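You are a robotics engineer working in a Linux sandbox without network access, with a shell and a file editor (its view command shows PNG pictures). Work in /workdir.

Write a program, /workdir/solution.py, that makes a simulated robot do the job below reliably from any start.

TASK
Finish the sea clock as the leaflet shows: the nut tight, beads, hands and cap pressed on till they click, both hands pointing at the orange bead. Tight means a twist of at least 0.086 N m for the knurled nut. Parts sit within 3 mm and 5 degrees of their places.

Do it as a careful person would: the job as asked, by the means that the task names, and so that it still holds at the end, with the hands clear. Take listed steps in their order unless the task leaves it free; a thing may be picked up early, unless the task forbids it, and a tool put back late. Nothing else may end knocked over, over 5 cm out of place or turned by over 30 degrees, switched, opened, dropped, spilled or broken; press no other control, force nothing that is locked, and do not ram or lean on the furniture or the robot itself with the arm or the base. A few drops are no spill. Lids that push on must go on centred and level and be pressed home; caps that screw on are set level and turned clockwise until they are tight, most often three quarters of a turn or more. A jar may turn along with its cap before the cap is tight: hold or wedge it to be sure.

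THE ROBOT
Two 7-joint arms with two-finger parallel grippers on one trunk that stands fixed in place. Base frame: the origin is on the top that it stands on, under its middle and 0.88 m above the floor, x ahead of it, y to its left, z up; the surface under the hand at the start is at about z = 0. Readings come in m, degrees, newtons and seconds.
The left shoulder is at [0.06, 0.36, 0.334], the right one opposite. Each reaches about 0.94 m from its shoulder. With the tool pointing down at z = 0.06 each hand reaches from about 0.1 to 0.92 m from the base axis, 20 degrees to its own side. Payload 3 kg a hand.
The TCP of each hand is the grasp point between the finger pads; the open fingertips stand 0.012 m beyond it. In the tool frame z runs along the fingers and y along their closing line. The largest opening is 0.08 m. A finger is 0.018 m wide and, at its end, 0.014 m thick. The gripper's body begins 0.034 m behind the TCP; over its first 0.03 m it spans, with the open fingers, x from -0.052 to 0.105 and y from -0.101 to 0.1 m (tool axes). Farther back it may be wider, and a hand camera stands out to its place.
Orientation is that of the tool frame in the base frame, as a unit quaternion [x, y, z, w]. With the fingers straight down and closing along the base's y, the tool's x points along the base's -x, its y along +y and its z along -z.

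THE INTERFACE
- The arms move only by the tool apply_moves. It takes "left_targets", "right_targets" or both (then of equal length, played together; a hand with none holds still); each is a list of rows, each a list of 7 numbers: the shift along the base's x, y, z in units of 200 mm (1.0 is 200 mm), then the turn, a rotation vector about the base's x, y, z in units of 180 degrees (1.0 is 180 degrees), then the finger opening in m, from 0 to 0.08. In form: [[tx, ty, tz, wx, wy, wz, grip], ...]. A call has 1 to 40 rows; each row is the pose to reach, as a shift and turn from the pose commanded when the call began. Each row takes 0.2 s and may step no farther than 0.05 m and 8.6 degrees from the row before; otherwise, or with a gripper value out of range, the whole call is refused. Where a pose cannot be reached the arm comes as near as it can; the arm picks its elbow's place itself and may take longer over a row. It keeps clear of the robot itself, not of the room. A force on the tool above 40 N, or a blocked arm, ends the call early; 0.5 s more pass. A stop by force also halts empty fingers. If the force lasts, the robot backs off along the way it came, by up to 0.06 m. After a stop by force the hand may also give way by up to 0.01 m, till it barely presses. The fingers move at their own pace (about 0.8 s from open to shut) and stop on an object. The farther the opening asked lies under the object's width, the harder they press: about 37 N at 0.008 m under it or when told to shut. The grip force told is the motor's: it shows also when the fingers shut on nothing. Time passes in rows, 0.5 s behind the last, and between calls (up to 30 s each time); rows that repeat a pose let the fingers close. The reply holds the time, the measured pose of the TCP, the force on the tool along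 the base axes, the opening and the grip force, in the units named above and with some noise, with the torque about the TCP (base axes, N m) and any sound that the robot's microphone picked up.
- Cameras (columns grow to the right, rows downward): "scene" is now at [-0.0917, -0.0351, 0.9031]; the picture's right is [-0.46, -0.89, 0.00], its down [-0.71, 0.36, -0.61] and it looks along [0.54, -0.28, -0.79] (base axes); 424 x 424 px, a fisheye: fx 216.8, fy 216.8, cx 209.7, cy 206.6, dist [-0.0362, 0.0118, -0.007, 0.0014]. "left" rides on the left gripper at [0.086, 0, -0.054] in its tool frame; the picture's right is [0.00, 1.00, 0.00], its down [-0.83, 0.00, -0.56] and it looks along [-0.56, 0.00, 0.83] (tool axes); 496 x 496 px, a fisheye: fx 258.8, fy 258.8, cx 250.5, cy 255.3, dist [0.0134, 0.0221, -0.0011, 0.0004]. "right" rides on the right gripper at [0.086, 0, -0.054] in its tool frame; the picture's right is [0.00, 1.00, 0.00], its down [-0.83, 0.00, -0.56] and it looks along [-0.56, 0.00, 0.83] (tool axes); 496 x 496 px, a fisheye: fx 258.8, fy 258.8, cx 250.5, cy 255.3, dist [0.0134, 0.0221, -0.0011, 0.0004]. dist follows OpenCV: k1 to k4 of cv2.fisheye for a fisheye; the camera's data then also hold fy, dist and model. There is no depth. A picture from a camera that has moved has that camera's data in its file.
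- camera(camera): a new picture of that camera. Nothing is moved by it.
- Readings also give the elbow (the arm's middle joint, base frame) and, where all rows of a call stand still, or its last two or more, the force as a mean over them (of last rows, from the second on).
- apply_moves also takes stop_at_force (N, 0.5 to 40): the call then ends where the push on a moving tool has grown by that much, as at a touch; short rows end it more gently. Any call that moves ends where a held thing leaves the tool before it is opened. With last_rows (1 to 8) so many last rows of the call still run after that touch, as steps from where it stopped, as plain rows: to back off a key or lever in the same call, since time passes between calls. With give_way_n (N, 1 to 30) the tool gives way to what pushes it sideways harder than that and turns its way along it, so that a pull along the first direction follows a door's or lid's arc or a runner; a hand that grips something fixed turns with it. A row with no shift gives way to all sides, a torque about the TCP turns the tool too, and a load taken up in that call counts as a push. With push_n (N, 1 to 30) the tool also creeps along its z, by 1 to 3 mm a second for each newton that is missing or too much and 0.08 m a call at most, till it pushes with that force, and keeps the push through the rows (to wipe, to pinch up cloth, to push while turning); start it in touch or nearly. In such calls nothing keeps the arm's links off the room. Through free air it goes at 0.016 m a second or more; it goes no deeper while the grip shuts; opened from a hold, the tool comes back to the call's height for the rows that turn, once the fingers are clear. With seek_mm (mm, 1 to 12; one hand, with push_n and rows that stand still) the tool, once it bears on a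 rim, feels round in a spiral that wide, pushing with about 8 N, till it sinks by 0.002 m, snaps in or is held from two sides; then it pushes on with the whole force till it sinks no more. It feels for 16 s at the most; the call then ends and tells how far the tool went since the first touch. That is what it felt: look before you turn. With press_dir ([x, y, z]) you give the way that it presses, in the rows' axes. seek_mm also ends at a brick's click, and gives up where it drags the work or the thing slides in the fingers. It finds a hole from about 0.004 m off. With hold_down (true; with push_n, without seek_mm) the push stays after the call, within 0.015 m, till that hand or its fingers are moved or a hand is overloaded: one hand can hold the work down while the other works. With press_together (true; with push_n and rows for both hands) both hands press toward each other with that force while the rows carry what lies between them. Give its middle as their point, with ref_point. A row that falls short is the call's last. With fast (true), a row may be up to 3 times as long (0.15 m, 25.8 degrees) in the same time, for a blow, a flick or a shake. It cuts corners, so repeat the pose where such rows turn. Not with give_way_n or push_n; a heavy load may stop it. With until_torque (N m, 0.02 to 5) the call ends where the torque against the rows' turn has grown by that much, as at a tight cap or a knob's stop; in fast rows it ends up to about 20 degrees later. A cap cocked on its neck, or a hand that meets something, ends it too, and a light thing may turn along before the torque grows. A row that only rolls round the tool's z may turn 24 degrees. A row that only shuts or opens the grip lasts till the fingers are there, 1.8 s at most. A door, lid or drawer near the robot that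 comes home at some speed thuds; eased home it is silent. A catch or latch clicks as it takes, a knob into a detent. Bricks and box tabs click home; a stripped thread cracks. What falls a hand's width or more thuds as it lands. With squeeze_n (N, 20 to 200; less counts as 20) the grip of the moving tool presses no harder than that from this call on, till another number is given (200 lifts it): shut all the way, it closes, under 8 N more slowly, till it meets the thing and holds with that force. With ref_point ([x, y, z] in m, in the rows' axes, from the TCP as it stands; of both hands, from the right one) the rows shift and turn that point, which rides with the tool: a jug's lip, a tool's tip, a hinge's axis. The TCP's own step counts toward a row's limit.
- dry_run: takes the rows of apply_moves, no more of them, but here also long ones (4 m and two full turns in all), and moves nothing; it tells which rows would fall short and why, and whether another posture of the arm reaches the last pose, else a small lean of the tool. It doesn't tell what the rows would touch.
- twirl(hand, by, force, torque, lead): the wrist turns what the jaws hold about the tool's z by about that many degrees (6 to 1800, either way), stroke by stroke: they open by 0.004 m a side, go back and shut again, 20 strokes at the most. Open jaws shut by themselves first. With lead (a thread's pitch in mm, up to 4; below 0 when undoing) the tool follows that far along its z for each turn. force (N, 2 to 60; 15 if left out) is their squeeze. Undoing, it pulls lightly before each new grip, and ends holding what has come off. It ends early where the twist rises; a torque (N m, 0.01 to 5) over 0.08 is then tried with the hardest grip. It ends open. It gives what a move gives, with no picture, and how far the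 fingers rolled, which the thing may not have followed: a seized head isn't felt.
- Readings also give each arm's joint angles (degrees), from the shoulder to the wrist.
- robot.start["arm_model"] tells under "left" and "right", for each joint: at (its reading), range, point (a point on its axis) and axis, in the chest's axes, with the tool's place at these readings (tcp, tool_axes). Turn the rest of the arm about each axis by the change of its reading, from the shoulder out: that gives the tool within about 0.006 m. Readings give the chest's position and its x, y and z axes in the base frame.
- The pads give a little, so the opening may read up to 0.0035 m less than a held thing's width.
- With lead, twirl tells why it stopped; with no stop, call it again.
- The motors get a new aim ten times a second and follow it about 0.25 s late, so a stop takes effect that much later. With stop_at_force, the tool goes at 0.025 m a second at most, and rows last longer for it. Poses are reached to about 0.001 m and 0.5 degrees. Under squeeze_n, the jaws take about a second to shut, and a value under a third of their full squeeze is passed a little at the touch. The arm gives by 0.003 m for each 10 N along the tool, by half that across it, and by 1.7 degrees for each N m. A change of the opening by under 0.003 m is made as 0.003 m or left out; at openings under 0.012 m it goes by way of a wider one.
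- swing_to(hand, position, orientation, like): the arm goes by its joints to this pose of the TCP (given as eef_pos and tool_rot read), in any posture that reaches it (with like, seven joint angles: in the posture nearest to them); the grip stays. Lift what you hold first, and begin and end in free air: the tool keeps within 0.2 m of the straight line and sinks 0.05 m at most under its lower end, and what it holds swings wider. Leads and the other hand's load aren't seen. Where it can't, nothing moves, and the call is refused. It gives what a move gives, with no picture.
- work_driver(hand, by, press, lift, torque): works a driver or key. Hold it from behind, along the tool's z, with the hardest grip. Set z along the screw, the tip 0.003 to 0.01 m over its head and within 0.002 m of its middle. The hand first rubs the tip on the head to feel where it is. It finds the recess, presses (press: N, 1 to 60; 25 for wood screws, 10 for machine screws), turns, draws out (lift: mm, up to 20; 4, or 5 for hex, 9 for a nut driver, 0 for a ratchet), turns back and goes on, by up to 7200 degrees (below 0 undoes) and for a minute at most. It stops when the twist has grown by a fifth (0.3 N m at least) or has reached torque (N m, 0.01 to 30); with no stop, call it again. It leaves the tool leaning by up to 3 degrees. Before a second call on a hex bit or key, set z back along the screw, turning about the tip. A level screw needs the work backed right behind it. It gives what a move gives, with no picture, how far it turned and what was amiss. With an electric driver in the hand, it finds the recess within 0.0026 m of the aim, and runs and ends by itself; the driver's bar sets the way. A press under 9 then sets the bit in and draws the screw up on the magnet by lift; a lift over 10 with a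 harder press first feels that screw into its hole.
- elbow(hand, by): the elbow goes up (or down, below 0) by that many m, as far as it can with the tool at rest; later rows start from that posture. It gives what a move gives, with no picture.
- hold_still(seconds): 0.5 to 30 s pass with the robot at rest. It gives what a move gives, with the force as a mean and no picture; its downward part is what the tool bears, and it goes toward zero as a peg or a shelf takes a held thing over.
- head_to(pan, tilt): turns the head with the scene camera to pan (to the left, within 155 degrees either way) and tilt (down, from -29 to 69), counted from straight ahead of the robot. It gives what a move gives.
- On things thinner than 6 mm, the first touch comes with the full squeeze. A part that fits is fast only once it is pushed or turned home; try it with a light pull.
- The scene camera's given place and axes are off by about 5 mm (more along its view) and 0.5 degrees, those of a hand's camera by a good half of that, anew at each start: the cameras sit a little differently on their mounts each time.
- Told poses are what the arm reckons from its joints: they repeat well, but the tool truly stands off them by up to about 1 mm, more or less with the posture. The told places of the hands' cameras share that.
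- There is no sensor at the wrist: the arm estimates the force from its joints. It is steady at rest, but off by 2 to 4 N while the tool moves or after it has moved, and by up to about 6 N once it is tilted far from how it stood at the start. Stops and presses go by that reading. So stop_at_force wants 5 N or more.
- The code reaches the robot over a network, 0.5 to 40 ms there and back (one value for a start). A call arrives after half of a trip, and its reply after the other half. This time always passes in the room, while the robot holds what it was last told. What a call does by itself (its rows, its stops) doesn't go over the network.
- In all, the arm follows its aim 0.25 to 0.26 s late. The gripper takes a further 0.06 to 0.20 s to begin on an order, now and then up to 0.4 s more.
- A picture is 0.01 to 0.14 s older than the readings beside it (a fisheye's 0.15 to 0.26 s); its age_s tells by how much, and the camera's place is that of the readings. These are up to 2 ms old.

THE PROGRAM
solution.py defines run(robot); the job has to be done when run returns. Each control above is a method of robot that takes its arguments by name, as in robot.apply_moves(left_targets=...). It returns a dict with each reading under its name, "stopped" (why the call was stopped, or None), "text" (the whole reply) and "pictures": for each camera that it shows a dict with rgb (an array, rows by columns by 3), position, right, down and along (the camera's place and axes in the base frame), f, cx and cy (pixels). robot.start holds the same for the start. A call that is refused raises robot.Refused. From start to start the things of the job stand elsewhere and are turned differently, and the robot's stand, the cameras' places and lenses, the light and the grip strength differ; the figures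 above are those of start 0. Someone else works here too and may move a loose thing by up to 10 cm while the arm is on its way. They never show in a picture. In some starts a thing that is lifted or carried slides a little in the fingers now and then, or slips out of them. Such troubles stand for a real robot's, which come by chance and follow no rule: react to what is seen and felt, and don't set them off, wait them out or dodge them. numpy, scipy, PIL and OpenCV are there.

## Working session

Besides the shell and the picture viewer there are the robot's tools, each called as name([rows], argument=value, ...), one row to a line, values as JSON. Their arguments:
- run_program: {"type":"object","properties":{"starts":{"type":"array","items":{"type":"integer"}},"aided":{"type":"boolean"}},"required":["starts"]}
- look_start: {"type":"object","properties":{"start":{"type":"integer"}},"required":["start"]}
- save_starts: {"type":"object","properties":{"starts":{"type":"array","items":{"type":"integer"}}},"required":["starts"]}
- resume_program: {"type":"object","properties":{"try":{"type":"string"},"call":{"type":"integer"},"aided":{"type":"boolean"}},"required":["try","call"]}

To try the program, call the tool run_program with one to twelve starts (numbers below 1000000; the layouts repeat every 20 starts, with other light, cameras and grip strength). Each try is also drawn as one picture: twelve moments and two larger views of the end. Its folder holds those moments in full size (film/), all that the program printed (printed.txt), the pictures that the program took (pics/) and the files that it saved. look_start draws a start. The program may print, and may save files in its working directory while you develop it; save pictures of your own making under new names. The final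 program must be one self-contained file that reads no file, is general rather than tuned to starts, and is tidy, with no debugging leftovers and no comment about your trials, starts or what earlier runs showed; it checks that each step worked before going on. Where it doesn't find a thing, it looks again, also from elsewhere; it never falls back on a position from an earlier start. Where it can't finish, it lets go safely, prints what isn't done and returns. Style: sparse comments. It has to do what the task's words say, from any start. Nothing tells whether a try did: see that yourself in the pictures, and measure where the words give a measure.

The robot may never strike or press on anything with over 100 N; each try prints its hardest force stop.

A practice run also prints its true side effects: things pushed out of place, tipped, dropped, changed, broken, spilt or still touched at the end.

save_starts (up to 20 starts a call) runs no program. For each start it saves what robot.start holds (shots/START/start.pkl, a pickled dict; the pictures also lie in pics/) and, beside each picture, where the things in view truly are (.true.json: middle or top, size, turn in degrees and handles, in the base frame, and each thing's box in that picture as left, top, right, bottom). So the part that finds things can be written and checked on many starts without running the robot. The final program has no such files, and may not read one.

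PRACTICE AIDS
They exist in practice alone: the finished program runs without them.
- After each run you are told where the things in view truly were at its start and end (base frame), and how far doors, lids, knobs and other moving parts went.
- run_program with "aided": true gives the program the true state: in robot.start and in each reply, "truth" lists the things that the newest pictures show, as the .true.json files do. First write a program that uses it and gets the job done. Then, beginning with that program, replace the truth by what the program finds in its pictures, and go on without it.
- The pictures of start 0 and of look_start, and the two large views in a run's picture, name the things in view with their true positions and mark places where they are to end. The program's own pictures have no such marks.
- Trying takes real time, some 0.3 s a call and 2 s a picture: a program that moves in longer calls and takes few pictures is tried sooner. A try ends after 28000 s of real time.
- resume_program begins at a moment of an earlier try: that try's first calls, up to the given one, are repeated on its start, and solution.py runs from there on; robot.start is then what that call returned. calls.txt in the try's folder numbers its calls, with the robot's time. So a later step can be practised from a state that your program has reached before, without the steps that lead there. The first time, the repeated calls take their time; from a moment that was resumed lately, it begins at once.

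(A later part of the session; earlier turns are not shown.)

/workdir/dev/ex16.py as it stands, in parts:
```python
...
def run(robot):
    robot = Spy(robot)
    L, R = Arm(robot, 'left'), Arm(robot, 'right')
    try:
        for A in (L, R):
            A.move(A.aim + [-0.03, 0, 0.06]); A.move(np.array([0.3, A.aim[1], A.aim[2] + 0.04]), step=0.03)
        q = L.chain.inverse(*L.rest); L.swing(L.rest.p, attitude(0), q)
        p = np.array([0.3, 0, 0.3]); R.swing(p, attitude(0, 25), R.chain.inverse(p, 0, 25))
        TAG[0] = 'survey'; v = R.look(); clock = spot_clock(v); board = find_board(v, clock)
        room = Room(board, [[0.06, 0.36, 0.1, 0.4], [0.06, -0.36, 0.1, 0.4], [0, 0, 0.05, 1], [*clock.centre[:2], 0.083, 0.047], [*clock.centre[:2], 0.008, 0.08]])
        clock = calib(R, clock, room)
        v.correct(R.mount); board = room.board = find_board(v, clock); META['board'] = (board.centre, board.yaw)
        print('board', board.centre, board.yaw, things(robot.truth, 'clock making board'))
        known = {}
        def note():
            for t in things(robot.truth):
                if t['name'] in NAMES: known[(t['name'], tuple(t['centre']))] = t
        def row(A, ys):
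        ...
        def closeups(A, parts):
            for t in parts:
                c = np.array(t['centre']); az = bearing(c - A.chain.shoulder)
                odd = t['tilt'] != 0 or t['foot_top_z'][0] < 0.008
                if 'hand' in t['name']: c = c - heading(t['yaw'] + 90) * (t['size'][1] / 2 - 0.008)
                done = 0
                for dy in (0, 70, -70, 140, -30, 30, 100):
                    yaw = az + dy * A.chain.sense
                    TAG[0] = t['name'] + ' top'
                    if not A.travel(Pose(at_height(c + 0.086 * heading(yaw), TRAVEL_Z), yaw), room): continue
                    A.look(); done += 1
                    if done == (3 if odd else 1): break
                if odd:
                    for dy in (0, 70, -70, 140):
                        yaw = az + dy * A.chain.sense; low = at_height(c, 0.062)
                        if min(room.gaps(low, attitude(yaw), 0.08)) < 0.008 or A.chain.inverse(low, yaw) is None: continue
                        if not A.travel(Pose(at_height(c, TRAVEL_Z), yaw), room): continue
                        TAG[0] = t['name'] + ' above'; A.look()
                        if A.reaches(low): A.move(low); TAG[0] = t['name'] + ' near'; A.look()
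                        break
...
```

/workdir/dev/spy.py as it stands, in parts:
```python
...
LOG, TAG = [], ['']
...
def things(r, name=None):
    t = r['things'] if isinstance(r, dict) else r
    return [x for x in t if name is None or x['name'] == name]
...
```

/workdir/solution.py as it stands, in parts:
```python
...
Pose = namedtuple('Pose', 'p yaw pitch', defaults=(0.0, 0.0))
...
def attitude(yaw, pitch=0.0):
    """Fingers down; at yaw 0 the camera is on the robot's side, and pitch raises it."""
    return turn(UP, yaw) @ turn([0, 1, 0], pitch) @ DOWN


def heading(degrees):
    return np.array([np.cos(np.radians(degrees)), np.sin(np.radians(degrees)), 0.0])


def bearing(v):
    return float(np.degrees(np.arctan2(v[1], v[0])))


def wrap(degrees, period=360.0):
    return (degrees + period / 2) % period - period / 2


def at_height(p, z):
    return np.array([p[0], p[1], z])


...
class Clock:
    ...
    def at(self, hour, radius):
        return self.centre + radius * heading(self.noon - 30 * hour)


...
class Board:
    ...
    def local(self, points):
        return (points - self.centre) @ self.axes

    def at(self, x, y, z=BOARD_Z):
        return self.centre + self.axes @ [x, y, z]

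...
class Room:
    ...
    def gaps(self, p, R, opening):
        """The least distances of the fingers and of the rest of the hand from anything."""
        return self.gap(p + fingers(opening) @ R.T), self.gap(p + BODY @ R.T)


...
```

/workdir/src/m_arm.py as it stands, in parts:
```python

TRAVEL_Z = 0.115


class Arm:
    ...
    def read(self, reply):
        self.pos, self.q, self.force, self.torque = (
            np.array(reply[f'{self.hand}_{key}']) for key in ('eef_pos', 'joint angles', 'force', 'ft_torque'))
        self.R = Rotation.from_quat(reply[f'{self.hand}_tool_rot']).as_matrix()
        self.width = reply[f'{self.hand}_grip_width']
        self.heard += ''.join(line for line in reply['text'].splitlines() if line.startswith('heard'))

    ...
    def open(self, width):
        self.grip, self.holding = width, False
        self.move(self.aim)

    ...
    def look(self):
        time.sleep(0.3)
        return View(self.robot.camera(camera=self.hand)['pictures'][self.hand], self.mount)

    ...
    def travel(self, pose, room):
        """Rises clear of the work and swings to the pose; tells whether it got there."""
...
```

View /tmp/m.png

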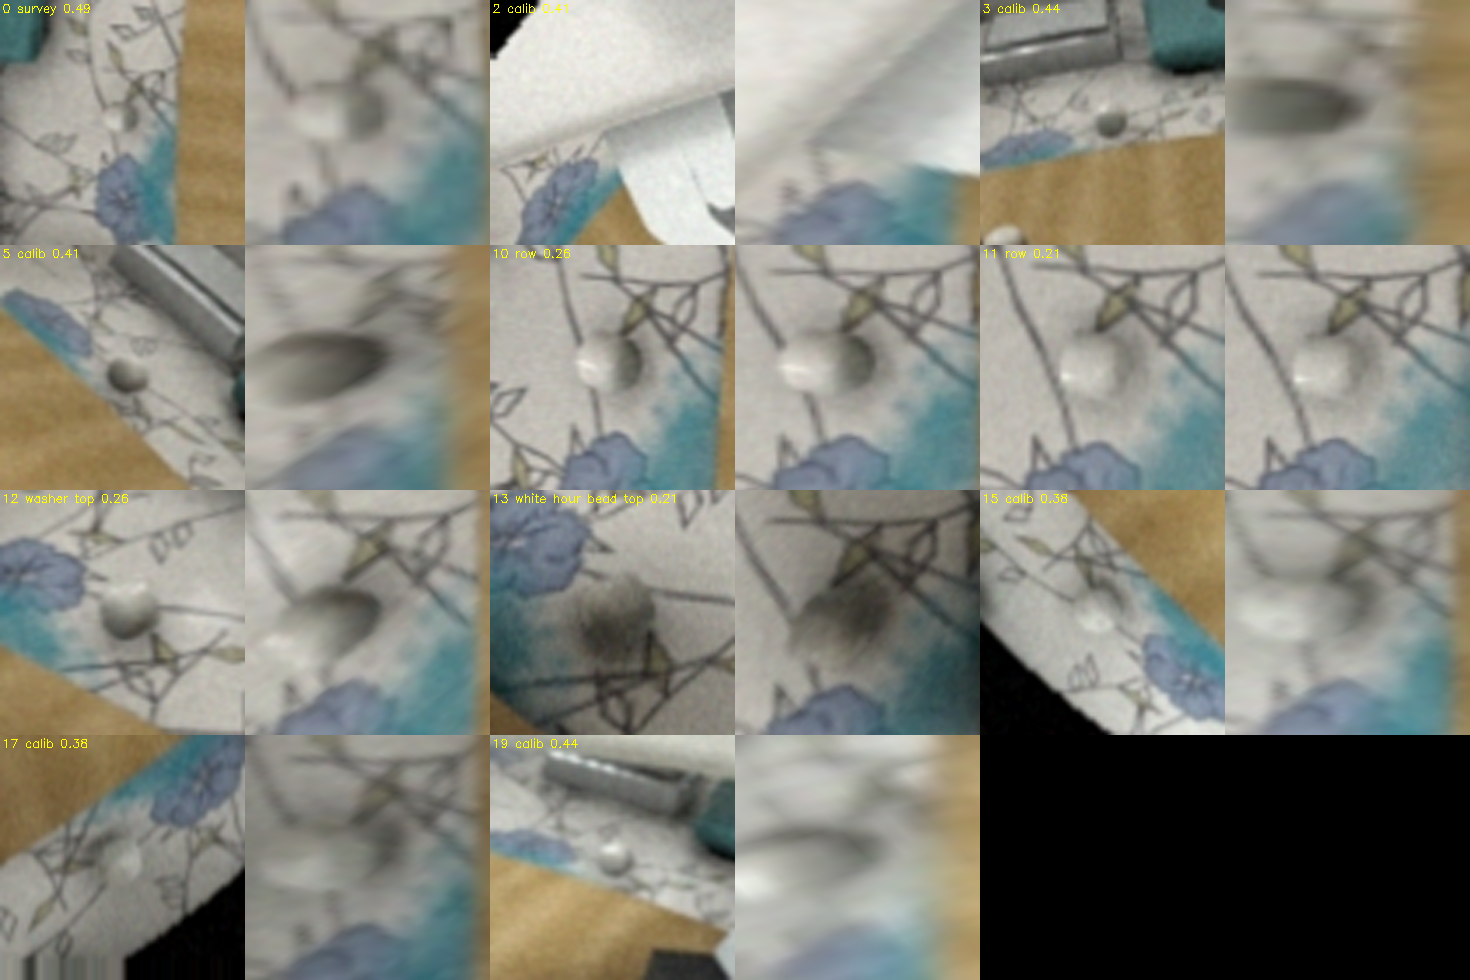

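```bash
cd /workdir && python3 - <<'E'
s=open('src/m_arm.py').read()
s=s.replace('''TRAVEL_Z = 0.115
''','''TRAVEL_Z = 0.115
EYE = np.array([0.086, 0.0, -0.054])
''')
s+='''
    def look_at(self, p, room, aside=(0.0, 0.0, 0.0)):
        """A picture of p, taken as nearly as can be from straight above p + aside, or None."""
        now, choices = bearing(self.R[:, 1]) - 90, []
        inward = at_height(room.board.at(0, np.clip(room.board.local(p)[1], -0.18, 0.18)) - p - aside, 0)
        inward /= np.linalg.norm(inward) + 0.01
        for pull in (0.0, 0.02, 0.04, 0.07, 0.1):
            for yaw in range(0, 360, 15):
                for pitch in (0, 20):
                    R = attitude(yaw, pitch)
                    tcp = at_height(p + aside + pull * inward - R @ EYE, TRAVEL_Z)
                    x, y, z = (p - tcp) @ R - EYE
                    if -0.85 < x / z < 0.15 and abs(y / z) < 0.8:
                        choices.append((pull + abs(wrap(yaw - now)) / 2e4 + pitch / 4e3, Pose(tcp, yaw, pitch)))
        for _, pose in sorted(choices, key=lambda choice: choice[0]):
            if min(room.gaps(pose.p, attitude(pose.yaw, pose.pitch), self.width)) > 0.016 and self.travel(pose, room):
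                return self.look()
        return None
'''
open('src/m_arm.py','w').write(s)
s=open('dev/ex16.py').read()
a=s.index('                done = 0'); b=s.index('                if odd:')
s=s[:a]+'''                TAG[0] = t['name'] + ' top'
                if A.look_at(c, room) is None: print('no view')
                if odd:
                    for d in (az + 180 + 50, az + 180 - 50):
                        TAG[0] = t['name'] + ' side'
                        if A.look_at(c, room, 0.075 * heading(d)) is None: print('no view')
'''+s[b:]
s=s.replace('[0.06, 0.36, 0.1, 0.4], [0.06, -0.36, 0.1, 0.4]','[0.06, 0.36, 0.085, 0.4], [0.06, -0.36, 0.085, 0.4]')
s=s.replace('for dy in (0, 70, -70, 140):','for dy in (0, 35, 70, -35, -70, 105, 140, 170):').replace('attitude(yaw), 0.08)) < 0.008','attitude(yaw), 0.08)) < 0.005')
s=s.replace("""        def note():
            for t in things(robot.truth):""","""        def note():
            for t in things(robot.truth) + things(robot.start['truth']):""")
open('dev/ex16.py','w').write(s)
E
cat src/[a-y]_*.py dev/spy.py dev/ex16.py > solution.py
```

```text
(no output)
```

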